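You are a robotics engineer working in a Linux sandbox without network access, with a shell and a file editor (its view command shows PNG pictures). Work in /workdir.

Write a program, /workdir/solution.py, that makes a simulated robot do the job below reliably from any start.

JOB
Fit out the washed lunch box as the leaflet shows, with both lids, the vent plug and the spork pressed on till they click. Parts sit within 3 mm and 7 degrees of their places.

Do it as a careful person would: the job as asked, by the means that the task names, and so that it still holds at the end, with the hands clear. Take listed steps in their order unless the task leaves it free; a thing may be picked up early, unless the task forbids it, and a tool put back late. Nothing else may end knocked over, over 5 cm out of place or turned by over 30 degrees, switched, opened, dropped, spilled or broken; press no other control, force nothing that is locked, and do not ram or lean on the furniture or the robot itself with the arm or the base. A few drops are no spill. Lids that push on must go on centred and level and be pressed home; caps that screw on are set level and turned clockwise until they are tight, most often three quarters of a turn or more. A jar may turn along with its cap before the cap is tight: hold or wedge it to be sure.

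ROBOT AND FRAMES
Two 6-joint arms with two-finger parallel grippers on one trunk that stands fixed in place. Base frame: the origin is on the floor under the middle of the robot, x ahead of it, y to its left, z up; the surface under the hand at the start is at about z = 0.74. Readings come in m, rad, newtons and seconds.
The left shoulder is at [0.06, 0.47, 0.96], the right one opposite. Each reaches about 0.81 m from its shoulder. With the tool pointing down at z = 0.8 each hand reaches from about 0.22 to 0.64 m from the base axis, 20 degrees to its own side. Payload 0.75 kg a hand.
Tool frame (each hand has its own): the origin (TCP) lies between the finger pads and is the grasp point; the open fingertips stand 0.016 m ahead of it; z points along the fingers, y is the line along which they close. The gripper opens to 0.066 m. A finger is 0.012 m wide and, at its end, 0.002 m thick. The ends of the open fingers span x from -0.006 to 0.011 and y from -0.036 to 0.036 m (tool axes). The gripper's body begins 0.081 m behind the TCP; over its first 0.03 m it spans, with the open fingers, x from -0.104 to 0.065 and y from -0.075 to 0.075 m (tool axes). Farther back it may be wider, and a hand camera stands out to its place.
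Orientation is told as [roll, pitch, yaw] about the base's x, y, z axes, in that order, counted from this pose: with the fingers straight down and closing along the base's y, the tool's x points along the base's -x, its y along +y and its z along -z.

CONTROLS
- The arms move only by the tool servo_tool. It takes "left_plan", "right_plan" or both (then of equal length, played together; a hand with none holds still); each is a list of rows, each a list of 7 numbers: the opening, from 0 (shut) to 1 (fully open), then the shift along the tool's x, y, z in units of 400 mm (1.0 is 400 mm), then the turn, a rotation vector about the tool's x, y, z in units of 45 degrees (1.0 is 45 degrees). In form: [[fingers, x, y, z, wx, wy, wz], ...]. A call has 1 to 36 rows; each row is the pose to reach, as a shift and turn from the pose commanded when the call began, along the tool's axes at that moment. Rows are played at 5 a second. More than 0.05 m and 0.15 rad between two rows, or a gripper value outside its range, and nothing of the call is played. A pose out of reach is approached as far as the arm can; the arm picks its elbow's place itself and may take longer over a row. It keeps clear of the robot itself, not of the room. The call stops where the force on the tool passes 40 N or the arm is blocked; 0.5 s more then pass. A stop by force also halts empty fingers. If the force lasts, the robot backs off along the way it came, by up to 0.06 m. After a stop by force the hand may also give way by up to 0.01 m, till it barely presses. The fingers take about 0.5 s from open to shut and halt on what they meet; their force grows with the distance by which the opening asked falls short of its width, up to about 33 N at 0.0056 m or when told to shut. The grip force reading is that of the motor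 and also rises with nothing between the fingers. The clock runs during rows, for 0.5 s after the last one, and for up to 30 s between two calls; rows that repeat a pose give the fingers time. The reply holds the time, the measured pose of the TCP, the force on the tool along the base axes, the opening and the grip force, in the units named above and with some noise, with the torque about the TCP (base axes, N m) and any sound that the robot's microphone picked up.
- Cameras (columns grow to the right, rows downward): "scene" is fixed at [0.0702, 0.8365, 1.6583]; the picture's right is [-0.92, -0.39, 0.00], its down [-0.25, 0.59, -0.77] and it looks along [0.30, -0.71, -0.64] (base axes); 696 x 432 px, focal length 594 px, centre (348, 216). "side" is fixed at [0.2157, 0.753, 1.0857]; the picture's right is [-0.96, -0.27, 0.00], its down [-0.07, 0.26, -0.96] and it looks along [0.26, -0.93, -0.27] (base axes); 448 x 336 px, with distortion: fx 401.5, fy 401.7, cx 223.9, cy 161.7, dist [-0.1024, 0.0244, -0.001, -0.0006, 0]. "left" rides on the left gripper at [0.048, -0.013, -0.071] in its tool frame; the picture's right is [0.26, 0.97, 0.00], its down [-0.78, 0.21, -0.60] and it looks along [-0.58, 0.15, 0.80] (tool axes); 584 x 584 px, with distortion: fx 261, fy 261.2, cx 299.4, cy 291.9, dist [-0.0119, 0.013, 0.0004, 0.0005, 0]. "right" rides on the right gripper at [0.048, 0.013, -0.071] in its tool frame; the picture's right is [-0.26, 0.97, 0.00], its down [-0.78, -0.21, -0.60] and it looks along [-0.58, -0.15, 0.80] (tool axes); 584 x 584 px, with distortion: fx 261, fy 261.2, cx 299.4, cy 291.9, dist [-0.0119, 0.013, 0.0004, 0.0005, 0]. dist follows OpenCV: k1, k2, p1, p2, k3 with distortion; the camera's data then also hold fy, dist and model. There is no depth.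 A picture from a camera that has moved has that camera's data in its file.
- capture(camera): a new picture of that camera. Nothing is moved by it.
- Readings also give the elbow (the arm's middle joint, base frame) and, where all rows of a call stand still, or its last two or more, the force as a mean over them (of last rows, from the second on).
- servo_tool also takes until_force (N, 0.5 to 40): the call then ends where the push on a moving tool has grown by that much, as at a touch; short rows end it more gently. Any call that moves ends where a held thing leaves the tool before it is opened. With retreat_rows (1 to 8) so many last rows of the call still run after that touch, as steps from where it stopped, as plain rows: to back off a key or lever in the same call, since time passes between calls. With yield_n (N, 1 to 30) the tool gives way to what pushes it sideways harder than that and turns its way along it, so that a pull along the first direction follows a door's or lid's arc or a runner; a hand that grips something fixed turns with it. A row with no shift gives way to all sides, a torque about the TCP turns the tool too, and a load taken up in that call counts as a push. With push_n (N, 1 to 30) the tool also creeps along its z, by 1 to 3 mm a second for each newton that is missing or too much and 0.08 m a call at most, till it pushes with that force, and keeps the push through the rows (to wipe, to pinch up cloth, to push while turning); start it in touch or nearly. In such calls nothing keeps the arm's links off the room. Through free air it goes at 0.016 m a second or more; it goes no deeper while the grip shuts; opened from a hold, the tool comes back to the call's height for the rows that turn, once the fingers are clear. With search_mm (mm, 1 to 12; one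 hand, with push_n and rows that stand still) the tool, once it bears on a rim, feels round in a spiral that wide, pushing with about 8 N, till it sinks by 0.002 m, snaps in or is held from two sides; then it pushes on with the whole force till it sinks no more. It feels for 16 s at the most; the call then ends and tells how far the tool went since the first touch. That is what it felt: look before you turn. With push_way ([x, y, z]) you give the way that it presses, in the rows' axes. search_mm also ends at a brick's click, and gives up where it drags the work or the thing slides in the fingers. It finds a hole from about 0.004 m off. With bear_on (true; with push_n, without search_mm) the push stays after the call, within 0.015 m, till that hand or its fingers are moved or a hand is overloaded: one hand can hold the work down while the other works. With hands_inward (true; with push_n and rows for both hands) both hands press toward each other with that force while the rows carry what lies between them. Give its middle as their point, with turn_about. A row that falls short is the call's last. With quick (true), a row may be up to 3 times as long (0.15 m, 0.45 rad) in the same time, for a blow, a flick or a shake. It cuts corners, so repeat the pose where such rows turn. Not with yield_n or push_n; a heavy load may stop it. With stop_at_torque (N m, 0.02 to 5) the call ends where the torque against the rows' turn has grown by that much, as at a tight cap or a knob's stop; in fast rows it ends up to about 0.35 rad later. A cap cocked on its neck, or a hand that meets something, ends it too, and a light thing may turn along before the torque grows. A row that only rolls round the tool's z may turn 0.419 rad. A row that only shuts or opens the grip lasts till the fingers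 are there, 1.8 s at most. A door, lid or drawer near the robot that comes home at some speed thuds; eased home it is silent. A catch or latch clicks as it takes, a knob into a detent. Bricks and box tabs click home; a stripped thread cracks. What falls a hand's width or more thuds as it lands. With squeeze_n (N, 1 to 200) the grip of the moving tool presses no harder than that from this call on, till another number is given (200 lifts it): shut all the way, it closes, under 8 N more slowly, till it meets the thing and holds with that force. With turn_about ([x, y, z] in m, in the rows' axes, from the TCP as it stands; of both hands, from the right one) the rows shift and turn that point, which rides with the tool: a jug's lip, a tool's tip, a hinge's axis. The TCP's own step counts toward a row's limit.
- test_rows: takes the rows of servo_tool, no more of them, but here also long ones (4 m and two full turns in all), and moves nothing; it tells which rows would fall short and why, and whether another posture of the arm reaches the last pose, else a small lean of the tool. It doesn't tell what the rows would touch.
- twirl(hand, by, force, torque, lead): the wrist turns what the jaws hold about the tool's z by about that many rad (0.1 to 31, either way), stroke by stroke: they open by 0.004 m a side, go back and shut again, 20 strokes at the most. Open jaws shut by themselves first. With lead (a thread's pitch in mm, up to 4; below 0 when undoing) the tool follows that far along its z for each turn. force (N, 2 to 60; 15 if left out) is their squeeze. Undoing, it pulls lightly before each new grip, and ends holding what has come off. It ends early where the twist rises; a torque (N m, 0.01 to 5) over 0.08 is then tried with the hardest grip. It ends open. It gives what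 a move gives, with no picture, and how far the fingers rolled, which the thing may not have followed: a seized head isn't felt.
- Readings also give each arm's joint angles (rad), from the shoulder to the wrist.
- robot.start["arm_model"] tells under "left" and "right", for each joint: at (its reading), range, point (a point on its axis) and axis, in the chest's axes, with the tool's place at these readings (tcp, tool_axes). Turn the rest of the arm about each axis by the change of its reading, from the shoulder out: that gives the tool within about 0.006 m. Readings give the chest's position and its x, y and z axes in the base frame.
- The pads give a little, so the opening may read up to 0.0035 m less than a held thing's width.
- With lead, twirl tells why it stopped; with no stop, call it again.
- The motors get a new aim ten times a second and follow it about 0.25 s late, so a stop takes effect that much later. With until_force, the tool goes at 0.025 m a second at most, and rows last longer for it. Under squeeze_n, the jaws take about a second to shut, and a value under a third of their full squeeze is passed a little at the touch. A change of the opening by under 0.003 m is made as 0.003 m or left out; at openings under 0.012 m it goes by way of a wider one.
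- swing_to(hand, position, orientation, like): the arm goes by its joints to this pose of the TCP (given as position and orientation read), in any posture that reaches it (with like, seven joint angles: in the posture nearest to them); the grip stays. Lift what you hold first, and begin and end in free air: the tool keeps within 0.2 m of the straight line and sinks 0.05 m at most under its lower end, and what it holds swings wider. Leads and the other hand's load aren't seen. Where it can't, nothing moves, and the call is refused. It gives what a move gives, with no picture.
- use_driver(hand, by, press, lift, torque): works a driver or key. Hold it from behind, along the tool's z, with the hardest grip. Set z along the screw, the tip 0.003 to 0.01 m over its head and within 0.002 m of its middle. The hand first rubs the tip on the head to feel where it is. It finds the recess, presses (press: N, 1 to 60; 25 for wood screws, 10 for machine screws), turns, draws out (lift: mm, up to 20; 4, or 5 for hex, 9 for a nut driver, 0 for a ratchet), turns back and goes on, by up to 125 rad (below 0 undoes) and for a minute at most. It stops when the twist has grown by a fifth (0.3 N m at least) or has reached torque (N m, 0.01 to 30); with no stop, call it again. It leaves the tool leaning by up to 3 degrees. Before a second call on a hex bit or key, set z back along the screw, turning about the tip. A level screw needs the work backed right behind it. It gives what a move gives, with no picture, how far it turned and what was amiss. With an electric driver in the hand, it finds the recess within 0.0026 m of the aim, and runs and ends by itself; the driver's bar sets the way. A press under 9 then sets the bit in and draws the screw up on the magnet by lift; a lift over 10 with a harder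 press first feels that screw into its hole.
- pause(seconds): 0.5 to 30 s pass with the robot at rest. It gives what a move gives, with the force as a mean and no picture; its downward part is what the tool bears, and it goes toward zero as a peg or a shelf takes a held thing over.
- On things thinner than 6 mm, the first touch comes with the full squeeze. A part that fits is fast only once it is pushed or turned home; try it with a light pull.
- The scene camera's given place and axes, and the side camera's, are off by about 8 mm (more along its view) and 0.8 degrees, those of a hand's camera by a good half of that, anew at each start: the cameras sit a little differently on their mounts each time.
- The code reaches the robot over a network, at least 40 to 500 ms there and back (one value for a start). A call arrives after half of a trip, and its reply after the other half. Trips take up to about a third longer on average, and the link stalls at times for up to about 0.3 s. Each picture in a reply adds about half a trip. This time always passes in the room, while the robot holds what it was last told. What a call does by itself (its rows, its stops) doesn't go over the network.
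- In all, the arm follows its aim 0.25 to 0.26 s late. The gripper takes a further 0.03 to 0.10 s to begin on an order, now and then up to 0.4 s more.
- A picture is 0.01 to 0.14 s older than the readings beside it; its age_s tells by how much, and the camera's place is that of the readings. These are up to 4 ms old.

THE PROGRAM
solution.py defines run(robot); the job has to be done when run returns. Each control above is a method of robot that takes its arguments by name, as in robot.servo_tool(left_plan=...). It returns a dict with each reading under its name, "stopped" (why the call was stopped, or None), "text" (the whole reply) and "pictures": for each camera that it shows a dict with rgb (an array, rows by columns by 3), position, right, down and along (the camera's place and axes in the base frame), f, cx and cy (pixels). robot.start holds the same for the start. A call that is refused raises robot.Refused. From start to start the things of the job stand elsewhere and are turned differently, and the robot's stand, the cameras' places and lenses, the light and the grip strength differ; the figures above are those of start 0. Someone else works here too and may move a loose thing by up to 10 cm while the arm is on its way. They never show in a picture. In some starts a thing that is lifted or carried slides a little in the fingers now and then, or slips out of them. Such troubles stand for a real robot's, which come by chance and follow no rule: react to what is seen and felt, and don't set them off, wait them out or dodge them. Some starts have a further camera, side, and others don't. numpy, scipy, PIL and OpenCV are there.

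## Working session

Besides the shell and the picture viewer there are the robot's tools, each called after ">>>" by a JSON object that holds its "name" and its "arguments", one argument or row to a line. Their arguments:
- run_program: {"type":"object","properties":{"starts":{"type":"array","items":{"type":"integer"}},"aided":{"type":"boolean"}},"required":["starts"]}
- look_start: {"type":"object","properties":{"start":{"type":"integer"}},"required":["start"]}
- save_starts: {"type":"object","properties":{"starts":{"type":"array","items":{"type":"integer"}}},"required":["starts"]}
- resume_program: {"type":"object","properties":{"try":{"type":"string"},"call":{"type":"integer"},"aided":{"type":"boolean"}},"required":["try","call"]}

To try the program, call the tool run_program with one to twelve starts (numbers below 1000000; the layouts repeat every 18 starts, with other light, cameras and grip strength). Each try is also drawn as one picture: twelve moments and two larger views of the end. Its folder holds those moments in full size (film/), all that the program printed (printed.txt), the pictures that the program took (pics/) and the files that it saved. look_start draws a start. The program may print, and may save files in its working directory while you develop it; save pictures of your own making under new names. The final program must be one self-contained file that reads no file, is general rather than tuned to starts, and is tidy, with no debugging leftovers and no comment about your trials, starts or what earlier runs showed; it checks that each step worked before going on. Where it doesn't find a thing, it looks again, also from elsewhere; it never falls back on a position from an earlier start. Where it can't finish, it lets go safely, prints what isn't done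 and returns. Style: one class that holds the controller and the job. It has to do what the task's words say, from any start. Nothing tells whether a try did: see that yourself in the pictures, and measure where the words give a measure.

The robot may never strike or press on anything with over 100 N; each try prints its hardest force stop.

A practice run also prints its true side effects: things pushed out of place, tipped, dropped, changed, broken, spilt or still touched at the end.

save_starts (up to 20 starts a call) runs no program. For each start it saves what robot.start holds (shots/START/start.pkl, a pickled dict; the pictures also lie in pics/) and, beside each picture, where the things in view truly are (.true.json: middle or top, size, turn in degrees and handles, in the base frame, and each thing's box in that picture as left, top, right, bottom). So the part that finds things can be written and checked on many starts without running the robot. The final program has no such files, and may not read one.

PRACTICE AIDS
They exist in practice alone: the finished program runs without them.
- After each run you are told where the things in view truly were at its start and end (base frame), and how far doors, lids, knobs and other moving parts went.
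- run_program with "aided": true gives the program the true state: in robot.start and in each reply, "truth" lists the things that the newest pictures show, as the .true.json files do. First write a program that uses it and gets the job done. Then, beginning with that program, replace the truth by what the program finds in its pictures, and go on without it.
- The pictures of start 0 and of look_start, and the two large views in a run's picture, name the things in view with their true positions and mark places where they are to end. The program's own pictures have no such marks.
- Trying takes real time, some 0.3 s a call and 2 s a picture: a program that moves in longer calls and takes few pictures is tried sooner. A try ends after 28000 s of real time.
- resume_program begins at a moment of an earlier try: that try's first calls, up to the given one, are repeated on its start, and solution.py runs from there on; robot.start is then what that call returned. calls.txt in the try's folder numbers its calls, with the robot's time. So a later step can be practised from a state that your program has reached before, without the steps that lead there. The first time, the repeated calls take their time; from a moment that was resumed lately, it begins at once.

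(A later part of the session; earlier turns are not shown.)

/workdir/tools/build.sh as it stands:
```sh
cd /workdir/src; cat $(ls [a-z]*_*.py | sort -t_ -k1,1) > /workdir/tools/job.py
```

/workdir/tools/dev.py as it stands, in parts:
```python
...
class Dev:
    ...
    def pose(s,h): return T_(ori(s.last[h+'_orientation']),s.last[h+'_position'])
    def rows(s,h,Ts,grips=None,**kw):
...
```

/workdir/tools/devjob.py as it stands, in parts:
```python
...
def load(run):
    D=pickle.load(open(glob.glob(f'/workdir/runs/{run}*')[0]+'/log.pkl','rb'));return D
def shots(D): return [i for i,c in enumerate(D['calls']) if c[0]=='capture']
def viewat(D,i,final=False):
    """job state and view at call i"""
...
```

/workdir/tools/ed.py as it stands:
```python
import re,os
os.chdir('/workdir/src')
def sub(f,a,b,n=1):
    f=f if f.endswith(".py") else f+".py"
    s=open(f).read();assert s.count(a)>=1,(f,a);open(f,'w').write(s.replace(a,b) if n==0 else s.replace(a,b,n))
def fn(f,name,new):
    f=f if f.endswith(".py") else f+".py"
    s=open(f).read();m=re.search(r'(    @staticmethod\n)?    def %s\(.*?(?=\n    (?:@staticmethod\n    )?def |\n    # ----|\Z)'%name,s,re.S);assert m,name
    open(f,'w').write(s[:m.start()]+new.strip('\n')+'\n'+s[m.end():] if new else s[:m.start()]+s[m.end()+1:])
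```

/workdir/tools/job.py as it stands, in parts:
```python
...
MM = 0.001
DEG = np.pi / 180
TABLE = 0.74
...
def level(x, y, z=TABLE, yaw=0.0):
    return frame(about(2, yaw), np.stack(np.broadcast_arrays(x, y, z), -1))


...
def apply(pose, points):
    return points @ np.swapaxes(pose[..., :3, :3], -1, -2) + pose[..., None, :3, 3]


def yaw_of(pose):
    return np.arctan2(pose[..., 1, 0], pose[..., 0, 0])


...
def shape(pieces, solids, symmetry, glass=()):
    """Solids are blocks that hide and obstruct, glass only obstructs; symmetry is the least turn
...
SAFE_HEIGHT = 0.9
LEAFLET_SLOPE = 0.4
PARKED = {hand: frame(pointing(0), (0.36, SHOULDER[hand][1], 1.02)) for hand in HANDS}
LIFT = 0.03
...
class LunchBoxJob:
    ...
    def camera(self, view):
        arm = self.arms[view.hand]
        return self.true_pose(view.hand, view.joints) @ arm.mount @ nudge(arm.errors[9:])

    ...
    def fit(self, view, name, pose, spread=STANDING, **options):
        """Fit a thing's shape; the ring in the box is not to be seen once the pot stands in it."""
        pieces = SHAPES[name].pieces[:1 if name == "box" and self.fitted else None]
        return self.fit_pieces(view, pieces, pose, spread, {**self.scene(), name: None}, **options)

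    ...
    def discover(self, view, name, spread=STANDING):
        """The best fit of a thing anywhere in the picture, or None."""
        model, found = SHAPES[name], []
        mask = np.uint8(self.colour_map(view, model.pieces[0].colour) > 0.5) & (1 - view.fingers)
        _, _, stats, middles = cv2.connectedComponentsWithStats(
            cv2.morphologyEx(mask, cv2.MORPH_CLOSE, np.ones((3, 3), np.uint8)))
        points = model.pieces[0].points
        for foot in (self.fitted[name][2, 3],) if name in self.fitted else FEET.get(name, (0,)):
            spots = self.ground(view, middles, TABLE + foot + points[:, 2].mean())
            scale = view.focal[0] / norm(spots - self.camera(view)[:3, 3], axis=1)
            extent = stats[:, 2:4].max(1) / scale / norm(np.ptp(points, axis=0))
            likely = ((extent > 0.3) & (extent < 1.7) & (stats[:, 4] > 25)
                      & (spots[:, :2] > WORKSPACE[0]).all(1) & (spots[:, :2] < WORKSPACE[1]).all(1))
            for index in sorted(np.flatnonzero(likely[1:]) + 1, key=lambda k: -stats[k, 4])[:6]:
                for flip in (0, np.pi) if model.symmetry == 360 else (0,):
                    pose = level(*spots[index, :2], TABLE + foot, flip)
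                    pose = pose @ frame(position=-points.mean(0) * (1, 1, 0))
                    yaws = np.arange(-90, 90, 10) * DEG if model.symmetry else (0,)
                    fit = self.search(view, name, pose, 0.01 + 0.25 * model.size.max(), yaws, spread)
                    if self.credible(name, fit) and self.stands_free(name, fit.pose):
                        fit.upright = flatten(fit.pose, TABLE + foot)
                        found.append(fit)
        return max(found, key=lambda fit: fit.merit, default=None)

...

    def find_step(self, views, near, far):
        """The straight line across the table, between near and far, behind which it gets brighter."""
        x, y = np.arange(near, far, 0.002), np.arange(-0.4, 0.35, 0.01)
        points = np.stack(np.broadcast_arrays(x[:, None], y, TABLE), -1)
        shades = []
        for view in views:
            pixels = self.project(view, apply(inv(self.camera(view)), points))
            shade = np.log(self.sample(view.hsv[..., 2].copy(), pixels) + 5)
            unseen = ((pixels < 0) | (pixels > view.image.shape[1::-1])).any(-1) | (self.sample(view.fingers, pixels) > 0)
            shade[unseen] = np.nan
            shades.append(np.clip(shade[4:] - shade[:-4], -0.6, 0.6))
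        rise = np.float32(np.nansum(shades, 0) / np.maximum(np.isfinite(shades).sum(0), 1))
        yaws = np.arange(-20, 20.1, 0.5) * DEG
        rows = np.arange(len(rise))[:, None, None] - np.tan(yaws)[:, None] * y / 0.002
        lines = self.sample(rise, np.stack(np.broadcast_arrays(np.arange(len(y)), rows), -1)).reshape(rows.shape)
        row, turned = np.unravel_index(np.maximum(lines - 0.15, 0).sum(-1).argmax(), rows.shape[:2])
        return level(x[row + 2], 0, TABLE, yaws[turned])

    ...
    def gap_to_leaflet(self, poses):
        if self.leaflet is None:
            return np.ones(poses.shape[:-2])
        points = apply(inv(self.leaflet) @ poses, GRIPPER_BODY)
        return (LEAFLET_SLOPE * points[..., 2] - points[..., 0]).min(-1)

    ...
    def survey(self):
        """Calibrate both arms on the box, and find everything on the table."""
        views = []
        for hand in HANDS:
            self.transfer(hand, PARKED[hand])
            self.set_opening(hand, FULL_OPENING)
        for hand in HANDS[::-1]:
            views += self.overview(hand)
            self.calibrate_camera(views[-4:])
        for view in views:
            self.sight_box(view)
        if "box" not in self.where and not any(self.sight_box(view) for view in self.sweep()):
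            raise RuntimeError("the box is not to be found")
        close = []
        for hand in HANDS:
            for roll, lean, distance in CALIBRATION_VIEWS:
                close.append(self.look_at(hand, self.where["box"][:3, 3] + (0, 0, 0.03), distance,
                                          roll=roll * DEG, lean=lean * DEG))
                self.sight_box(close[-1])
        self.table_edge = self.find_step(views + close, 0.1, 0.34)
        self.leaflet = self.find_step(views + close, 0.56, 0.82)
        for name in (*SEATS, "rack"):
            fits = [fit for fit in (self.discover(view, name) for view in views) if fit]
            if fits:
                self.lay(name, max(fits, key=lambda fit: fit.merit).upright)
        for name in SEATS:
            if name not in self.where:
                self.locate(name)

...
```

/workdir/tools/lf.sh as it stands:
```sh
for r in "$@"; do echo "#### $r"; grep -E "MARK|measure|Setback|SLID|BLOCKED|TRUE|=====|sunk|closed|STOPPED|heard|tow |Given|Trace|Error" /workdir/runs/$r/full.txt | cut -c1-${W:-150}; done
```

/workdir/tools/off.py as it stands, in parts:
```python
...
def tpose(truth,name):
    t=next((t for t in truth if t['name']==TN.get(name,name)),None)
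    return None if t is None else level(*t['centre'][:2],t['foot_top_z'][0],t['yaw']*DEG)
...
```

```bash
cd /workdir; W=130 sh tools/lf.sh 027_start1 027_start3 027_start7 027_start8 027_start9 | grep -vE "MARK|TRUE|closed|heard: snap" ; grep -B6 "does not lie" runs/027_start{3,7}/full.txt | cut -c1-170
```

```text
#### 027_start1
[67] tow 2.2 30.0 21.0
[148] ===== pot right 1.44 15.0
[183] sunk 1.36 [-2.2 -0.5  1.  -0.1  0.9 -0. ]
[188] measure pot 139 0.97 139 0.97 [ 0.4 -0.2  2.  -0.1 -0.1 -0. ] [0.2 0.2 0.3 0.2 0.2 1.5]
[192] ===== pot lid left 0.52 0.0
[224] sunk 1.13 [ 0.5 -1.2  1.   0.1  0.3 -0. ]
[233] measure pot lid 80 0.98 80 0.98 [-0.5  0.  -0.1  0.  -0.  -0.3] [0.1 0.1 0.5 0.2 0.2 1.5]
[236] ===== long divider left 1.36 15.0
[280] sunk 10.36 [ 0.1  0.6 10.2  0.   0.2 -0.2]
[285] measure long divider 85 0.58 85 0.58 [ 0.8  0.4  0.3 -0.1 -0.5 -0.1] [0.2 0.2 0.6 0.2 0.3 0.1]
[288] ===== short divider left 2.33 -5.0
[331] sunk 13.77 [ 1.1  0.2 13.7 -0.1  0.1 -0.3]
[336] measure short divider 102 0.8 102 0.8 [-0.9 -0.2  1.  -0.  -0.1  0.3] [0.3 0.3 0.5 0.3 0.4 0.2]
[339] ===== ice pack left 1.1 0.0
[382] sunk 0.68 [ 0.7  0.4  0.4  0.2 -0.1 -0.2]
[387] measure ice pack 140 0.9 140 0.9 [ 0.2 -0.8  0.2 -0.1 -0.  -0.2] [0.1 0.1 0.4 0.2 0.2 0.1]
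[391] ===== lid right 0.06 0.0
[424] sunk 2.53 [ 0.7 -0.1  2.2 -0.1 -0.1  0.2]
[434] measure lid 535 0.84 535 0.84 [ 0.   0.   0.1  0.  -0.   0. ] [0.1 0.  0.1 0.1 0.1 0.1]
[438] ===== plug left 0.34 -5.0
[465] sunk 4.86 [ 1.1  0.6  4.8 -0.1 -0.3  0.1]
[475] measure plug 38 0.95 38 0.95 [ 0.6  0.4 -0.2 -0.   0.1  0.3] [0.1 0.1 0.5 0.2 0.2 1.9]
[479] ===== spork right 0.96 0.0
[511] sunk 2.87 [ 1.7 -0.6  1.8 -0.5 -0.7 -0.1]
[520] measure spork 172 0.91 172 0.91 [-0.2 -0.2  0.5 -0.  -0.   0. ] [0.1 0.1 0.3 0.2 0.2 0.1]
#### 027_start3
[113] ===== pot left 1.2 -10.0
[157] sunk 2.59 [ 1.5  1.   2.1  0.5 -0.9 -0. ]
[162] measure pot 121 0.86 121 0.86 [ 0.5 -0.5  1.5 -0.1 -0.   0.2] [0.2 0.2 0.3 0.2 0.2 1.6]
[203] ===== pot lid left 1.3 -10.0
[236] sunk 1.16 [ 1.8  0.1  0.9 -0.1 -0.5  0.1]
[246] measure pot lid 65 0.77 65 0.77 [ 0.7 -0.9 -0.2 -0.  -0.  -0.4] [0.1 0.1 0.5 0.2 0.2 1.6]
[249] ===== long divider left 0.39 0.0
[288] sunk 10.62 [ 0.7  0.3 10.5 -0.1 -0.1 -0.2]
[293] measure long divider 132 0.77 132 0.77 [-0.8 -0.3  0.5 -0.   0.   0.1] [0.3 0.3 0.5 0.3 0.4 0.2]
[296] ===== short divider left 2.86 -5.0
[337] sunk 14.83 [ 0.3 -0.6 14.7 -0.1 -0.2 -0. ]
[342] measure short divider 68 0.52 68 0.52 [-0.8  0.   0.8  0.6 -0.2  0.4] [0.4 0.2 0.6 0.2 0.5 0.2]
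[345] ===== ice pack left 0.86 0.0
[360] grip ice pack 173 0.74 [ 0.  -0.1  1.3  0.   0.4  0. ] -0.75 SLID
[384] sunk 2.63 [-0.3  1.4  1.4  1.3  0.3 -0. ]
[389] measure ice pack 157 0.96 157 0.96 [ 0.4 -0.9  0.2 -0.   0.   0.3] [0.1 0.1 0.4 0.2 0.2 0.1]
[393] ===== lid right 0.89 -10.0
[408] heard: thud
stopped in row 6 (right hand): the held thing left the tool; the commanded pose is now the measured one
[408] STOPPED stopped in row 6 (right hand): the held thing left the tool; the commanded pose is now the measured one
Setback: the lid slipped out of the fingers
[421] ===== lid right 1.0 -10.0
[456] sunk 2.27 [ 1.8  1.   1.6  0.3 -0.2  0.1]
[468] measure lid 502 0.81 502 0.81 [ 0.  -0.   0.   0.   0.1  0. ] [0.1 0.  0.1 0.1 0.1 0.1]
Setback: the plug does not lie as expected
[490] ===== plug right 4.05 -30.0
[522] sunk 5.23 [ 1.2 -2.4  5.  -0.9 -0.3 -0.2]
[531] measure plug 36 0.88 36 0.88 [-0.8 -0.  -0.2  0.  -0.   0.2] [0.2 0.1 0.5 0.2 0.2 1.9]
[534] ===== spork right 0.99 0.0
[564] sunk 2.62 [ 1.   0.4  2.2 -0.3  0.3 -0. ]
[574] measure spork 176 0.96 176 0.96 [-0.1 -0.1  0.6 -0.  -0.  -0.1] [0.1 0.1 0.3 0.2 0.2 0.1]
#### 027_start7
[70] tow 2.2 -30.0 21.0
Setback: the box does not lie as expected
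[132] ===== pot left 0.83 0.0
[172] sunk 0.98 [ 2.2  0.5  0.7  0.2 -0.6  0. ]
[177] measure pot 126 0.9 126 0.9 [-0.   0.5  1.8  0.1  0.  -0.2] [0.2 0.1 0.3 0.2 0.2 1.5]
[221] ===== pot lid right 1.37 -10.0
[264] sunk 0.89 [ 0.1 -0.4  0.8 -0.1 -0.2 -0.2]
[274] measure pot lid 79 0.98 79 0.98 [-0.2  0.4 -0.1 -0.   0.  -0.3] [0.1 0.1 0.5 0.2 0.2 1.5]
[278] ===== long divider left 1.93 -20.0
[319] sunk 11.04 [-0.3  0.  10.6 -0.4  0.5 -0.1]
[324] measure long divider 102 0.71 102 0.71 [ 0.7  0.2  0.7 -0.1  0.1  0.1] [0.2 0.2 0.4 0.3 0.4 0.2]
[327] ===== short divider left 3.34 -15.0
[370] sunk 14.86 [-0.1 -0.1 14.8 -0.5 -0.1 -0.1]
[375] measure short divider 66 0.64 66 0.64 [-0.6 -0.5  0.1 -0.6 -0.6 -0. ] [0.4 0.2 0.6 0.3 0.5 0.2]
[378] ===== ice pack left 2.06 -10.0
[417] sunk 4.41 [-0.5  0.8  1.9  2.5  1.3  0.2]
[417] BLOCKED
[440] sunk 2.29 [-1.7  1.6  0.6  1.5  1.2  0.3]
[445] measure ice pack 129 0.85 129 0.85 [-0.3  0.4  0.2  0.2  0.1  0.4] [0.1 0.1 0.4 0.2 0.2 0.1]
[449] ===== lid right 0.44 0.0
[478] sunk 2.03 [ 0.1 -0.2  1.4 -0.3  0.1  0.1]
[490] measure lid 570 0.92 570 0.92 [ 0. -0. -0.  0. -0. -0.] [0.1 0.  0.1 0.1 0.1 0.1]
[494] ===== plug left 0.86 -15.0
[531] sunk 4.11 [ 0.8  0.5  3.8  0.2 -1.6 -0. ]
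[542] measure plug 39 0.95 39 0.95 [ 0.3 -0.3 -0.2  0.  -0.   0.2] [0.1 0.1 0.5 0.2 0.2 1.9]
[546] ===== spork right 1.35 -5.0
[577] sunk 2.44 [-1.3 -0.6  2.  -0.3  0.3  0.1]
[587] measure spork 168 0.92 168 0.92 [ 0.3 -0.2  0.6 -0.  -0.1  0.3] [0.1 0.1 0.4 0.2 0.2 0.1]
#### 027_start8
[101] tow 2.0 30.0 21.0
[179] ===== pot left 0.82 0.0
[215] sunk 1.16 [ 0.6  0.5  1.1  0.2 -0.1 -0. ]
[220] measure pot 125 0.91 125 0.91 [-0.   0.5  1.5  0.1  0.  -0.2] [0.1 0.1 0.3 0.2 0.2 1.5]
[224] ===== pot lid right 0.64 0.0
[260] sunk 0.83 [ 0.4 -0.9  0.6  0.1  0.4 -0.1]
[268] measure pot lid 80 0.96 80 0.96 [-0.3 -0.  -0.3 -0.1  0.  -0.2] [0.1 0.1 0.5 0.2 0.2 1.5]
[272] ===== long divider left 7.42 -35.0
[323] sunk 9.5 [-1.4  0.3  9.3 -1.7  0.1 -0. ]
[328] measure long divider 90 0.64 90 0.64 [-1.4  0.4  0.9 -0.5  0.4 -0.1] [0.2 0.3 0.5 0.3 0.4 0.2]
[331] ===== short divider left 4.92 20.0
[378] sunk 13.42 [ 0.6  1.  13.3  1.1 -0.2 -0.1]
[383] measure short divider 72 0.72 72 0.72 [-0.4  0.1  0.5 -0.4  0.4 -0.1] [0.4 0.2 0.6 0.2 0.5 0.2]
[386] ===== ice pack left 1.35 0.0
[424] sunk 0.43 [-0.4  1.9 -0.5  1.   0.3  0.1]
[429] measure ice pack 150 0.97 150 0.97 [ 0.2  0.5 -0.1  0.1  0.   0.4] [0.1 0.1 0.4 0.2 0.2 0.1]
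[433] ===== lid right 0.89 10.0
[463] sunk 3.7 [-1.4 -0.9  2.   0.8 -0.5  0.1]
[472] measure lid 480 0.77 480 0.77 [ 0.  0. -0.  0. -0. -0.] [0.1 0.1 0.2 0.1 0.1 0.1]
[476] ===== plug left 0.38 -10.0
[514] sunk 5.62 [-0.4  0.   5.1  0.8 -2.   0.2]
[525] measure plug 39 0.95 39 0.95 [ 0.5 -0.4 -0.2  0.   0.   0.2] [0.1 0.2 0.5 0.2 0.2 1.9]
[529] ===== spork right 4.14 20.0
[559] sunk 2.09 [-0.4 -1.   2.   0.   0.1 -0. ]
[569] measure spork 159 0.94 159 0.94 [-0.1 -0.5  0.4  0.  -0.1  0.1] [0.2 0.1 0.4 0.2 0.2 0.1]
#### 027_start9
[177] grip box 110 0.56 [ 0.2  0.1  0.1  0.2 -0.2 -0. ] 0.51 SLID
[194] ===== pot left 0.92 0.0
[230] sunk 1.59 [ 0.7 -1.   1.3 -0.4  0.4  0. ]
[235] measure pot 89 0.65 89 0.65 [ 0.9  0.   1.4  0.  -0.  -0. ] [0.1 0.1 0.3 0.2 0.2 1.5]
[238] ===== pot lid left 0.41 0.0
[276] sunk 1.07 [ 0.9 -1.2  0.7 -0.6 -0.4 -0.1]
[285] measure pot lid 73 0.97 73 0.97 [ 0.8  0.2  0.   0.1 -0.   0.5] [0.1 0.1 0.5 0.2 0.2 1.5]
[288] ===== long divider left 1.69 -15.0
[335] sunk 8.72 [-0.9  0.8  8.6  0.3  0.1  0. ]
[340] measure long divider 113 0.72 113 0.72 [-0.2 -0.4  0.5  0.3  0.1  0.1] [0.4 0.2 0.6 0.3 0.5 0.2]
[343] ===== short divider left 2.71 -5.0
[392] sunk 14.59 [ 0.5  0.4 14.4  0.3 -0.2  0.1]
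[397] measure short divider 68 0.81 68 0.81 [-1.6  0.2  0.7 -0.2  0.8  0.1] [0.3 0.3 0.6 0.3 0.4 0.2]
[400] ===== ice pack left 0.8 0.0
[445] sunk 1.16 [ 1.4  0.8  0.8  0.4 -0.2 -0. ]
[450] measure ice pack 135 0.93 135 0.93 [1.7 0.2 0.2 0.1 0.  0.1] [0.1 0.1 0.4 0.2 0.2 0.1]
[454] ===== lid right 0.02 0.0
[489] sunk 4.83 [-1.2  0.5  4.6 -0.1 -0.1  0. ]
[489] BLOCKED
[492] grip lid 220 0.6 [-0.   0.2  2.3  1.7 -0.1  0.3] -0.25 SLID
[507] sunk 2.87 [-1.   0.6  1.7  0.3  0.5 -0. ]
[517] measure lid 527 0.83 527 0.83 [-0.  -0.   0.1 -0.  -0.   0. ] [0.1 0.  0.1 0.1 0.1 0.1]
[521] ===== plug left 0.03 0.0
[551] sunk 3.98 [ 1.   0.4  3.8  0.5 -0.6 -0.1]
[560] measure plug 35 0.95 35 0.95 [-0.3  0.2 -0.1  0.  -0.  -0.1] [0.1 0.1 0.5 0.2 0.2 1.9]
[564] ===== spork right 0.6 0.0
[595] sunk 1.56 [-0.9 -0.1  0.6  0.2  0.8  0.1]
[605] measure spork 182 0.95 182 0.95 [ 0.4 -0.2  0.3  0.   0.  -0.4] [0.1 0.1 0.4 0.2 0.2 0.1]
runs/027_start3/full.txt-[468] measure lid 502 0.81 502 0.81 [ 0.  -0.   0.   0.   0.1  0. ] [0.1 0.  0.1 0.1 0.1 0.1]
runs/027_start3/full.txt-TRUE lid [-0.  0. 54.] 0 tilt 0 [0.794, 0.828]
runs/027_start3/full.txt-MARK lid 469
runs/027_start3/full.txt-[471] track plug 54 0.96 [ 2.2 -4.  -0.4  0.  -0.1 -3.8] [0.5 0.3 0.6 0.3 0.3 4.6] -0.28 wide
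runs/027_start3/full.txt-[473] track plug 50 0.93 [ 0.2  0.  -0.1 -0.1  0.2 -0.2] [0.4 0.2 0.6 0.3 0.3 1. ] -0.41 
runs/027_start3/full.txt-[477] track plug 0 0.0 [-0.  -0.   0.5  0.  -0.1 -0. ] [1.5 1.5 0.7 0.3 0.3 1. ] 0.0 
runs/027_start3/full.txt:Setback: the plug does not lie as expected
--
runs/027_start7/full.txt-[75]   towed [-1.  -0.2 -1.7  0.1  0.1 -0.1] [4.5, -2.1, -1.7]
runs/027_start7/full.txt-[76]     down [ 0.4 -1.4 -2.6 -0.   0.1 -0.2] [0.2, -0.3, 1.3]
runs/027_start7/full.txt-[77]     down [-0.3 -1.1 -0.3 -0.   0.1 -0.2] [-3.7, 2.3, 2.4]
runs/027_start7/full.txt-[77]   lowered 2 [-0.3 -1.1 -0.3 -0.   0.1 -0.2]
runs/027_start7/full.txt-[83] track box 282 0.93 [-0.1 -0.2  0.3  0.2 -0.2 -0.3] [0.1 0.1 0.2 0.2 0.2 0.1] -0.49 
runs/027_start7/full.txt-[87] track box 3 0.01 [ 0.2  1.  -0.4 -0.2  0.2  0.4] [1.5 0.9 0.7 0.3 0.3 0.8] -0.02 
runs/027_start7/full.txt:Setback: the box does not lie as expected
```

```bash
cd /workdir/tools; cat > e2.py <<'E'
from ed import *
sub('d_survey','''    def find_step(self, views, near, far):
        """The straight line across the table, between near and far, behind which it gets brighter."""
        x, y = np.arange(near, far, 0.002), np.arange(-0.4, 0.35, 0.01)''','''    def find_step(self, views, near, far, length):
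        """The middle of a straight line across the table, between near and far, behind which it gets brighter."""
        x, y = np.arange(near, far, 0.002), np.arange(-0.5, 0.45, 0.01)''')
sub('d_survey','''        row, turned = np.unravel_index(np.maximum(lines - 0.15, 0).sum(-1).argmax(), rows.shape[:2])
        return level(x[row + 2], 0, TABLE, yaws[turned])''','''        scores = np.maximum(lines - 0.15, 0) @ (abs(y[:, None] - y) < length / 2)
        row, turned, middle = np.unravel_index(scores.argmax(), scores.shape)
        return level(x[row + 2] - np.tan(yaws[turned]) * y[middle], y[middle], TABLE, yaws[turned])''')
sub('d_survey','0.1, 0.34)','0.1, 0.34, 0.75)')
sub('d_survey','0.56, 0.82)','0.56, 0.82, LEAFLET_WIDTH)')
sub('b2_const','LEAFLET_SLOPE = 0.4\n','LEAFLET_WIDTH, LEAFLET_SLOPE = 0.42, 0.4\n')
sub('d_survey','''        return (LEAFLET_SLOPE * points[..., 2] - points[..., 0]).min(-1)''','''        return np.maximum(LEAFLET_SLOPE * points[..., 2] - points[..., 0],
                          abs(points[..., 1]) - LEAFLET_WIDTH / 2 - 0.015).min(-1)''')
fn('d_survey','stands_free','''
    def stands_free(self, view, name, pose):
        """Rules out the leaflet's pictures, and the box's ring in place of the pot."""
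        if self.leaflet is not None:
            sight = apply(inv(self.leaflet), np.linspace(self.camera(view)[:3, 3], pose[:3, 3], 40))
            if ((sight[:, 0] > LEAFLET_SLOPE * sight[:, 2]) & (abs(sight[:, 1]) < LEAFLET_WIDTH / 2 + 0.015)).any():
                return False
        return name != "pot" or "box" not in self.where or (
            abs(apply(inv(self.where["box"]), pose[None, :3, 3])[0, :2]) > (0.095, 0.06)).any()
''')
sub('d_survey','self.stands_free(name, fit.pose)','self.stands_free(view, name, fit.pose)')
E
PYTHONPATH=. python e2.py && sh build.sh
cat > t31.py <<'E'
from devjob import *
for run in sys.argv[1:]:
    D=load(run);sh=shots(D)[:20];J,_,_=viewat(D,sh[-1]);vs=[];T={}
    for i in sh:
        _,v,tr=viewat(D,i);vs.append(v)
    for c in D['calls']:
        for t in c[2].get('truth') or []:T[t['name']]=t
    J0,_,_=viewat(D,shots(D)[21]);J.arms=J0.arms
    L=J.find_step(vs,.56,.82,.42);E=J.find_step(vs,.1,.34,.75);t=tpose(list(T.values()),'leaflet')
    print(run,L[:2,3]/MM,round(yaw_of(L)/DEG,1),'true in L',(inv(L)@t)[:2,3]/MM,round(yaw_of(t)/DEG+90),'edge',(inv(E)@J0.table_edge)[:2,3]/MM,round(yaw_of(E)/DEG,1),round(yaw_of(J0.table_edge)/DEG,1))
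E
python t31.py 027_start1 027_start3 027_start4 027_start7 027_start8 027_start9 022_start2 022_start10 021_start0 021_start5 021_start6
```

```text
027_start1 [ 680.5 -150. ] 2.5 true in L [83.7  3.4] 2 edge [ -0. -70.] 0.5 0.5
027_start3 [704.4 -70. ] 2.0 true in L [87.4 -5.1] 3 edge [  0. -40.] 0.0 0.0
027_start4 [686.9  40. ] -7.0 true in L [95.2 -3.4] -7 edge [ 0. 20.] 0.0 0.0
027_start7 [ 689.7 -110. ] 4.0 true in L [95.6  1.3] 4 edge [  0. -20.] 0.0 0.0
027_start8 [712.1 -40. ] -5.5 true in L [84.6  7.1] -5 edge [ 0. 10.] 0.0 0.0
027_start9 [702.   0.] -9.0 true in L [96.5 -1.9] -9 edge [ 0. 10.] -0.5 -0.5
022_start2 [ 747.7 -120. ] 6.5 true in L [94.   0.4] 7 edge [  0. -70.] 0.0 0.0
022_start10 [703.7 -70. ] 9.5 true in L [88.9 -9.8] 9 edge [ -0. 120.] 0.5 0.5
021_start0 [ 698.4 -160. ] -7.0 true in L [91.7 -2.8] -7 edge [ 0. 20.] 0.0 0.0
021_start5 [639.9  20. ] -5.5 true in L [ 89.7 -12.5] -6 edge [ 0. 30.] 0.0 0.0
021_start6 [ 701.3 -220. ] 4.5 true in L [83.1 14.5] 5 edge [  0. -20.] 0.0 0.0
```

>>> {"name": "run_program", "arguments": {
  "starts": [11,12,13,14,15,16],
  "aided": true
}}

```text
start 11: the program ran to its end; ended at 973 s after 721 calls; force stops 1, the hardest at 40 N; side effects: none; picture: runs/028_start11/film.png
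truly, at the start (base frame, m): lunch box middle [0.454, -0.072, 0.77], turned -85.0 degrees; dressing pot middle [0.332, -0.114, 0.76], turned 94.0 degrees; long divider middle [0.587, 0.125, 0.774], turned -93.0 degrees; short divider middle [0.546, 0.127, 0.774], turned -93.0 degrees; ice pack middle [0.469, 0.274, 0.751], turned 145.0 degrees; dressing pot lid middle [0.303, -0.017, 0.746], turned 175.0 degrees; lunch box lid middle [0.519, -0.356, 0.757], turned 103.0 degrees; vent plug middle [0.485, -0.201, 0.75], turned -23.0 degrees; spork middle [0.351, -0.24, 0.757], turned -94.0 degrees; spork rest middle [0.352, -0.235, 0.746], turned -94.0 degrees
truly, at the end (base frame, m): lunch box middle [0.321, 0.034, 0.77], turned -90.0 degrees; dressing pot middle [0.292, -0.016, 0.764], turned 46.0 degrees; long divider middle [0.321, 0.023, 0.768], turned 0.0 degrees; short divider middle [0.322, -0.016, 0.768], turned -90.0 degrees; ice pack middle [0.321, 0.075, 0.755], turned 90.0 degrees; dressing pot lid middle [0.292, -0.016, 0.782], turned -117.0 degrees; lunch box lid middle [0.321, 0.034, 0.811], turned -90.0 degrees; vent plug middle [0.315, -0.463, 0.75], turned -79.0 degrees; spork middle [0.351, -0.24, 0.757], turned -94.0 degrees; juice jug middle [0.37, 0.557, 0.774], turned -90.0 degrees; dust cover middle [0.545, 0.575, 0.778], turned -90.0 degrees; spork rest middle [0.352, -0.235, 0.746], turned -94.0 degrees; juicer motor base middle [0.48, 0.775, 0.779], turned -90.0 degrees
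ce pack does not lie as expected
Setback: the plug slipped out of the fingers
Setback: the plug lies askew in the fingers
Setback: the plug lies askew in the fingers
Setback: the plug lies askew in the fingers
Setback: the plug slipped out of the fingers
Setback: the fingers did not close on the plug
Setback: the plug is not to be found
Given up, the plug is not to be found. Not done: plug, spork

start 12: the program ran to its end; ended at 649 s after 486 calls; force stops 0; side effects: none; picture: runs/028_start12/film.png
truly, at the start (base frame, m): lunch box middle [0.422, -0.107, 0.77], turned 175.0 degrees; dressing pot middle [0.558, 0.024, 0.76], turned 113.0 degrees; long divider middle [0.456, 0.06, 0.774], turned -90.0 degrees; short divider middle [0.415, 0.059, 0.774], turned -90.0 degrees; ice pack middle [0.475, 0.194, 0.751], turned -23.0 degrees; dressing pot lid middle [0.336, 0.211, 0.746], turned -113.0 degrees; lunch box lid middle [0.627, -0.385, 0.757], turned 146.0 degrees; vent plug middle [0.308, -0.269, 0.75], turned -108.0 degrees; spork middle [0.414, -0.262, 0.757], turned -67.0 degrees; peg rack middle [0.437, 0.06, 0.755], turned -90.0 degrees; spork rest middle [0.412, -0.257, 0.746], turned -67.0 degrees; leaflet middle [0.785, -0.013, 0.873], turned -99.0 degrees
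truly, at the end (base frame, m): lunch box middle [0.32, 0.036, 0.77], turned -91.0 degrees; dressing pot middle [0.291, -0.012, 0.764], turned 8.0 degrees; long divider middle [0.321, 0.026, 0.768], turned -1.0 degrees; short divider middle [0.32, -0.012, 0.768], turned -91.0 degrees; ice pack middle [0.321, 0.078, 0.755], turned 89.0 degrees; dressing pot lid middle [0.291, -0.012, 0.782], turned -62.0 degrees; lunch box lid middle [0.32, 0.036, 0.811], turned -91.0 degrees; vent plug middle [0.356, 0.036, 0.814], turned -73.0 degrees; spork middle [0.284, 0.037, 0.81], turned -91.0 degrees; juice jug middle [0.37, 0.556, 0.774], turned -90.0 degrees; dust cover middle [0.545, 0.575, 0.778], turned -90.0 degrees; spork rest middle [0.412, -0.257, 0.746], turned -67.0 degrees
The lunch box is fitted out.

start 13: the program ran to its end; ended at 732 s after 581 calls; force stops 0; side effects: none; picture: runs/028_start13/film.png
truly, at the start (base frame, m): lunch box middle [0.527, -0.129, 0.77], turned -85.0 degrees; dressing pot middle [0.307, -0.156, 0.76], turned 178.0 degrees; long divider middle [0.451, 0.134, 0.774], turned -71.0 degrees; short divider middle [0.412, 0.12, 0.774], turned -71.0 degrees; ice pack middle [0.364, -0.024, 0.751], turned -110.0 degrees; dressing pot lid middle [0.606, 0.048, 0.746], turned -38.0 degrees; lunch box lid middle [0.638, -0.382, 0.757], turned 9.0 degrees; vent plug middle [0.339, -0.102, 0.75], turned -150.0 degrees; spork middle [0.408, -0.198, 0.757], turned -93.0 degrees; peg rack middle [0.433, 0.128, 0.755], turned -71.0 degrees; spork rest middle [0.408, -0.193, 0.746], turned -93.0 degrees
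truly, at the end (base frame, m): lunch box middle [0.372, -0.027, 0.77], turned 180.0 degrees; dressing pot middle [0.323, 0.002, 0.764], turned -151.0 degrees; long divider middle [0.361, -0.027, 0.768], turned -90.0 degrees; short divider middle [0.323, -0.027, 0.768], turned 0.0 degrees; ice pack middle [0.413, -0.028, 0.755], turned 0.0 degrees; dressing pot lid middle [0.323, 0.002, 0.782], turned -121.0 degrees; lunch box lid middle [0.372, -0.027, 0.811], turned 180.0 degrees; vent plug middle [0.372, -0.063, 0.814], turned -113.0 degrees; spork middle [0.372, 0.009, 0.81], turned -180.0 degrees; dust cover middle [0.545, 0.575, 0.778], turned -90.0 degrees; spork rest middle [0.408, -0.193, 0.746], turned -93.0 degrees; peg rack middle [0.434, 0.128, 0.755], turned -71.0 degrees
The lunch box is fitted out.

start 14: the program ran to its end; ended at 750 s after 489 calls; force stops 0; side effects: none; picture: runs/028_start14/film.png
truly, at the start (base frame, m): lunch box middle [0.462, -0.1, 0.77], turned -16.0 degrees; dressing pot middle [0.478, 0.089, 0.76], turned 50.0 degrees; long divider middle [0.605, 0.164, 0.774], turned -79.0 degrees; short divider middle [0.565, 0.156, 0.774], turned -79.0 degrees; ice pack middle [0.401, 0.184, 0.751], turned -96.0 degrees; dressing pot lid middle [0.439, 0.275, 0.746], turned -173.0 degrees; lunch box lid middle [0.544, -0.324, 0.757], turned 38.0 degrees; vent plug middle [0.343, -0.406, 0.75], turned -113.0 degrees; spork middle [0.378, -0.29, 0.757], turned -107.0 degrees; spork rest middle [0.379, -0.285, 0.746], turned -107.0 degrees; peg rack middle [0.587, 0.16, 0.755], turned -79.0 degrees
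truly, at the end (base frame, m): lunch box middle [0.327, 0.03, 0.77], turned 90.0 degrees; dressing pot middle [0.356, 0.079, 0.764], turned 90.0 degrees; long divider middle [0.327, 0.041, 0.768], turned 180.0 degrees; short divider middle [0.327, 0.08, 0.768], turned -90.0 degrees; ice pack middle [0.327, -0.012, 0.755], turned -90.0 degrees; dressing pot lid middle [0.356, 0.079, 0.782], turned -146.0 degrees; lunch box lid middle [0.327, 0.03, 0.811], turned 90.0 degrees; vent plug middle [0.291, 0.03, 0.814], turned -39.0 degrees; spork middle [0.363, 0.031, 0.81], turned 90.0 degrees; spork rest middle [0.379, -0.285, 0.746], turned -107.0 degrees
The lunch box is fitted out.

start 15: the program ran to its end; ended at 1610 s after 1179 calls; force stops 0; side effects: lunch lid is still touched; picture: runs/028_start15/film.png
truly, at the start (base frame, m): lunch box middle [0.409, -0.071, 0.77], turned 153.0 degrees; dressing pot middle [0.335, 0.324, 0.76], turned 24.0 degrees; long divider middle [0.545, 0.168, 0.774], turned -65.0 degrees; short divider middle [0.507, 0.151, 0.774], turned -65.0 degrees; ice pack middle [0.297, 0.123, 0.751], turned 9.0 degrees; dressing pot lid middle [0.39, 0.14, 0.746], turned -150.0 degrees; lunch box lid middle [0.475, -0.352, 0.757], turned 96.0 degrees; vent plug middle [0.611, -0.097, 0.75], turned -93.0 degrees; spork middle [0.299, -0.267, 0.757], turned -92.0 degrees; spork rest middle [0.299, -0.262, 0.746], turned -92.0 degrees; peg rack middle [0.527, 0.16, 0.755], turned -65.0 degrees
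truly, at the end (base frame, m): lunch box middle [0.344, -0.043, 0.77], turned -179.0 degrees; dressing pot middle [0.295, -0.015, 0.764], turned -39.0 degrees; long divider middle [0.333, -0.043, 0.768], turned -89.0 degrees; short divider middle [0.295, -0.044, 0.768], turned 1.0 degrees; ice pack middle [0.386, -0.042, 0.755], turned -179.0 degrees; dressing pot lid middle [0.295, -0.015, 0.782], turned 171.0 degrees; lunch box lid middle [0.339, -0.47, 0.986], turned -179.0 degrees; vent plug middle [0.611, -0.097, 0.75], turned -93.0 degrees; spork middle [0.299, -0.267, 0.757], turned -92.0 degrees; juice jug middle [0.37, 0.557, 0.774], turned -90.0 degrees; dust cover middle [0.545, 0.575, 0.778], turned -90.0 degrees; spork rest middle [0.299, -0.262, 0.746], turned -92.0 degrees; juicer motor base middle [0.48, 0.775, 0.779], turned -90.0 degrees; peg rack middle [0.528, 0.161, 0.755], turned -66.0 degrees
short divider slipped out of the fingers
Setback: the lid does not go into its place
Setback: the lid does not go into its place
Setback: the lid lies askew in the fingers
Setback: the lid lies askew in the fingers
Setback: the lid lies askew in the fingers
Setback: the lid lies askew in the fingers
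Setback: the lid lies askew in the fingers
Given up, too many setbacks. Not done: lid, plug, spork

start 16: the program ran to its end; ended at 764 s after 561 calls; force stops 0; side effects: none; picture: runs/028_start16/film.png
truly, at the start (base frame, m): lunch box middle [0.534, -0.066, 0.77], turned 154.0 degrees; dressing pot middle [0.407, 0.131, 0.76], turned 169.0 degrees; long divider middle [0.576, 0.122, 0.774], turned -92.0 degrees; short divider middle [0.535, 0.124, 0.774], turned -92.0 degrees; ice pack middle [0.497, 0.307, 0.751], turned 86.0 degrees; dressing pot lid middle [0.365, 0.016, 0.746], turned -19.0 degrees; lunch box lid middle [0.628, -0.361, 0.757], turned -172.0 degrees; vent plug middle [0.561, -0.208, 0.75], turned -180.0 degrees; spork middle [0.337, -0.176, 0.757], turned -104.0 degrees; spork rest middle [0.338, -0.171, 0.746], turned -104.0 degrees; peg rack middle [0.557, 0.123, 0.755], turned -92.0 degrees
truly, at the end (base frame, m): lunch box middle [0.387, 0.018, 0.77], turned -166.0 degrees; dressing pot middle [0.333, 0.034, 0.764], turned 138.0 degrees; long divider middle [0.376, 0.015, 0.768], turned -76.0 degrees; short divider middle [0.339, 0.005, 0.768], turned 14.0 degrees; ice pack middle [0.428, 0.028, 0.755], turned 14.0 degrees; dressing pot lid middle [0.333, 0.034, 0.782], turned -47.0 degrees; lunch box lid middle [0.387, 0.018, 0.811], turned -166.0 degrees; vent plug middle [0.396, -0.017, 0.814], turned 173.0 degrees; spork middle [0.378, 0.053, 0.81], turned -165.0 degrees; juice jug middle [0.37, 0.557, 0.774], turned -90.0 degrees; dust cover middle [0.545, 0.575, 0.778], turned -90.0 degrees; spork rest middle [0.338, -0.171, 0.746], turned -104.0 degrees
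The lunch box is fitted out.
```

```bash
cd /workdir; W=130 sh tools/lf.sh 028_start15 | grep -vE "MARK|heard: snap" | head -90;  W=130 sh tools/lf.sh 028_start11 | grep -vE "MARK|TRUE|heard: snap" | tail -42
```

```text
#### 028_start15
[94] closed 2.3 [ 0.1 -0.  -0.9] -0.22 33.0
[98] grip box 43 0.36 [-0.3  0.2  0.  -0.1 -0.1  0.2] -0.0 SLID
[117] ===== pot left 0.84 0.0
[133] closed 36.8 [-1.9  0.  -2.2] 0.16 33.0
[162] sunk 1.17 [1.9 1.2 1.1 0.2 0.1 0. ]
[167] measure pot 126 0.93 126 0.93 [-0.3  0.3  1.5  0.1  0.  -0.1] [0.2 0.1 0.3 0.2 0.2 1.6]
TRUE pot [ 48.5 -28.9   4. ] 134 tilt 0 [0.744, 0.784]
[170] ===== pot lid left 0.33 0.0
[181] closed 44.4 [ 0.7 -0.   0.9] 0.17 33.0
[211] sunk 0.47 [ 1.8  0.8  0.3 -0.1  0.3 -0.1]
[221] measure pot lid 75 0.96 75 0.96 [-0.4  0.7 -0.2  0.   0.   0.7] [0.1 0.1 0.5 0.2 0.2 1.5]
TRUE pot lid [ 48.5 -28.9  36. ] -16 tilt 0 [0.776, 0.788]
[224] ===== long divider left 0.42 -10.0
[235] closed 8.1 [-0.1  0.  -0.5] 0.35 33.5
[264] sunk 11.07 [ 0.9  1.3 10.4  0.5 -0.6  0.2]
[269] measure long divider 91 0.67 91 0.67 [ 0.6  0.2  0.7 -0.1  0.2  0.1] [0.2 0.2 0.4 0.3 0.4 0.2]
TRUE long divider [11.   0.6  4. ] 90 tilt 0 [0.744, 0.792]
[272] ===== short divider left 2.41 -5.0
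[283] closed 2.0 [-0.6  0.  -1.6] -0.06 32.5
[284] STOPPED stopped in row 5 (left hand): the held thing left the tool; the commanded pose is now the measured one
Setback: the short divider slipped out of the fingers
[294] ===== short divider left 2.37 -5.0
[305] closed 1.7 [-0.3  0.  -2.3] 0.49 33.0
[335] sunk 31.32 [-0.1 -2.5 31.2 -0.3  0.1 -0.4]
[335] BLOCKED
[359] sunk 31.21 [ 0.5 -1.  31.2 -0.5  0.  -0.1]
[359] BLOCKED
[383] sunk 31.37 [ 0.2 -0.6 31.3 -0.4 -0.1 -0.4]
[383] BLOCKED
[415] sunk 13.44 [-0.4 -0.3 13.4 -0.1  0.1  0.2]
[420] measure short divider 65 0.62 65 0.62 [ 0.4 -0.4  0.5 -0.2 -1.2  0.2] [0.3 0.2 0.7 0.3 0.5 0.2]
TRUE short divider [51.   0.2  4. ] 180 tilt 0 [0.744, 0.792]
[423] ===== ice pack left 2.91 10.0
[434] closed 41.2 [ 0.1 -0.  -0. ] -0.71 32.9
[465] sunk 1.57 [ 0.8 -1.9  0.9 -0.6 -0.4  0.3]
[470] measure ice pack 132 0.87 132 0.87 [ 0.5  0.6 -0.   0.1  0.   0.2] [0.1 0.1 0.4 0.2 0.2 0.1]
TRUE ice pack [-42.    1.5   4. ] 0 tilt 0 [0.744, 0.766]
[474] ===== lid right 0.34 0.0
[485] closed 13.3 [-0.   0.   0.4] 0.23 33.0
[489] grip lid 172 0.44 [ 0.2  0.1  1.   0.9 -0.2  0.2] -0.33 SLID
[510] sunk 9.72 [-0.9 -1.   1.6 -3.6  2.6 -0.1]
[510] BLOCKED
[540] sunk 5.37 [ 0.4  1.2  1.1 -1.9  1.3 -0.3]
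[540] BLOCKED
[567] sunk 12.77 [ 0.8  0.8  5.9 -3.   2.3 -0. ]
[567] BLOCKED
[601] sunk 7.48 [ 0.4  1.1  0.6 -2.9  2.3 -0.1]
[601] BLOCKED
[633] sunk 9.47 [ 0.4 -0.3  2.6 -3.1  2.2 -0. ]
[633] BLOCKED
[650] grip lid 145 0.36 [0.2 0.1 0.4 0.3 1.2 0.8] -0.08 SLID
[666] sunk 8.57 [-0.5 -0.7  0.1 -3.7  2.7  0.4]
[666] BLOCKED
Setback: the lid does not go into its place
[671] ===== lid right 0.08 0.0
[701] sunk 7.59 [-0.   0.2 -0.7 -3.9  2.5  0.4]
[701] BLOCKED
[733] sunk 7.68 [ 1.3 -0.2  1.  -3.1  2.   0.5]
[733] BLOCKED
[736] grip lid 167 0.43 [-0.2 -0.4 -1.3  0.   1.6  0.5] -0.75 SLID
[759] sunk 9.78 [ 0.6  0.7  3.8 -3.   1.7  0.4]
[759] BLOCKED
[788] sunk 11.01 [-0.8 -0.2  4.1 -3.4  2.   0.3]
[788] BLOCKED
[791] grip lid 199 0.5 [-0.2 -0.1 -1.2  0.2  1.2  0.7] -0.62 SLID
[819] grip lid 278 0.64 [ 0.3  0.2 -0.7  1.   1.7  0.5] -0.44 SLID
[819] sunk 11.53 [ 2.7  0.8  4.9 -2.7 -2.2  0.9]
[819] BLOCKED
[850] sunk 13.98 [-1.  -2.6  5.7 -4.8  1.9  0.4]
[850] BLOCKED
Setback: the lid does not go into its place
[855] ===== lid right 0.08 0.0
[881] grip lid 122 0.28 [ 0.6  0.3  1.8  1.8 -0.1  0.1] 0.51 SLID
[891] grip lid 274 0.52 [ 1.1  0.2  1.5  1.7 -0.2 -0.1] -0.15 SLID
[922] sunk 8.24 [ 0.5 -1.2  0.8 -4.2  1.8  0.7]
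[922] BLOCKED
[959] sunk 8.48 [ 0.5  0.3  1.1 -4.1  1.9  0.6]
[959] BLOCKED
[983] sunk 13.48 [ 1.4  0.7  5.8 -4.4  1.8  0.5]
[983] BLOCKED
[1011] sunk 6.69 [ 0.5  0.3  1.1 -3.2  1.3  0.7]
[1011] BLOCKED
[1044] sunk 10.39 [-0.7  0.1  4.7 -3.2  1.4  0.3]
[1044] BLOCKED
Setback: the lid lies askew in the fingers
[1079] ===== lid right 0.08 0.0
Setback: the lid lies askew in the fingers
[1086] ===== lid right 0.08 0.0
Setback: the lid lies askew in the fingers
[315] grip long divider 76 0.67 [ 0.2  0.1  0.1 -0.8 -0.5 -0.3] -0.48 SLID
[344] sunk 10.71 [-0.4  1.6 10.7  0.5  0.   0.3]
[349] measure long divider 108 0.72 108 0.72 [ 0.6 -0.2  0.7  0.2  0.4  0.1] [0.4 0.2 0.6 0.3 0.5 0.2]
[352] ===== short divider left 2.61 -5.0
[364] closed 2.2 [ 0.5  0.  -0.7] -0.25 33.1
[396] sunk 13.33 [-1.2 -0.9 13.1 -0.3  0.4 -0.1]
[401] measure short divider 71 0.73 71 0.73 [-0.1  0.1  0.9 -0.3 -0.2 -0. ] [0.3 0.3 0.5 0.3 0.4 0.2]
[404] ===== ice pack left 0.95 0.0
Setback: the ice pack does not lie as expected
[419] ===== ice pack left 0.92 0.0
[431] closed 41.0 [ 0.2 -0.  -0.1] 0.02 32.9
[456] sunk 0.22 [ 0.9  0.1  0.1  0.1  0.1 -0.2]
[461] measure ice pack 147 0.96 147 0.96 [ 1.5 -0.2  0.3  0.1  0.  -0.3] [0.1 0.1 0.4 0.2 0.2 0.1]
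[465] ===== lid right 0.35 -5.0
[476] closed 13.1 [ 0.4  0.  -0.3] -0.13 33.3
[503] sunk 1.07 [-1.4  0.6  0.7 -0.2 -0.1  0.1]
[512] measure lid 532 0.84 532 0.84 [-0.   0.  -0.   0.  -0.1 -0. ] [0.1 0.1 0.2 0.1 0.1 0.1]
[515] ===== plug right 0.44 -10.0
[529] closed 18.6 [-1.5  0.  -0.4] -0.56 33.6
[532] STOPPED stopped in row 5 (right hand): the held thing left the tool; the commanded pose is now the measured one
Setback: the plug slipped out of the fingers
[541] ===== plug right 0.43 -10.0
[554] closed 18.6 [-1.  -0.  -0.5] -0.12 33.2
[561] grip plug 30 0.73 [-0.1 -0.   0.1 -0.   0.1  0. ] -0.49 SLID
[571] grip plug 30 0.73 [-0.1 -0.2  0.1  0.   0.1 -0. ] -0.51 SLID
[582] sunk 6.23 [ 2.2 -0.6  5.9 -0.3 -1.3 -0. ]
[597] STOPPED stopped in row 2 (right hand): the force on the tool passed its limit at 40 N (the readings are from after the stop)
Setback: the plug lies askew in the fingers
[605] ===== plug right 0.24 -10.0
Setback: the plug lies askew in the fingers
[612] ===== plug right 0.25 -10.0
Setback: the plug lies askew in the fingers
[619] ===== plug right 0.25 -10.0
[621] heard: thud
stopped in row 9 (right hand): the held thing left the tool; the commanded pose is now the measured one
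[621] STOPPED stopped in row 9 (right hand): the held thing left the tool; the commanded pose is now the measured one
Setback: the plug slipped out of the fingers
[634] ===== plug right 0.57 -10.0
[647] closed 21.4 [-0.1  0.  -0.6] 0.15 33.3
Setback: the fingers did not close on the plug
Setback: the plug is not to be found
Given up, the plug is not to be found. Not done: plug, spork
```

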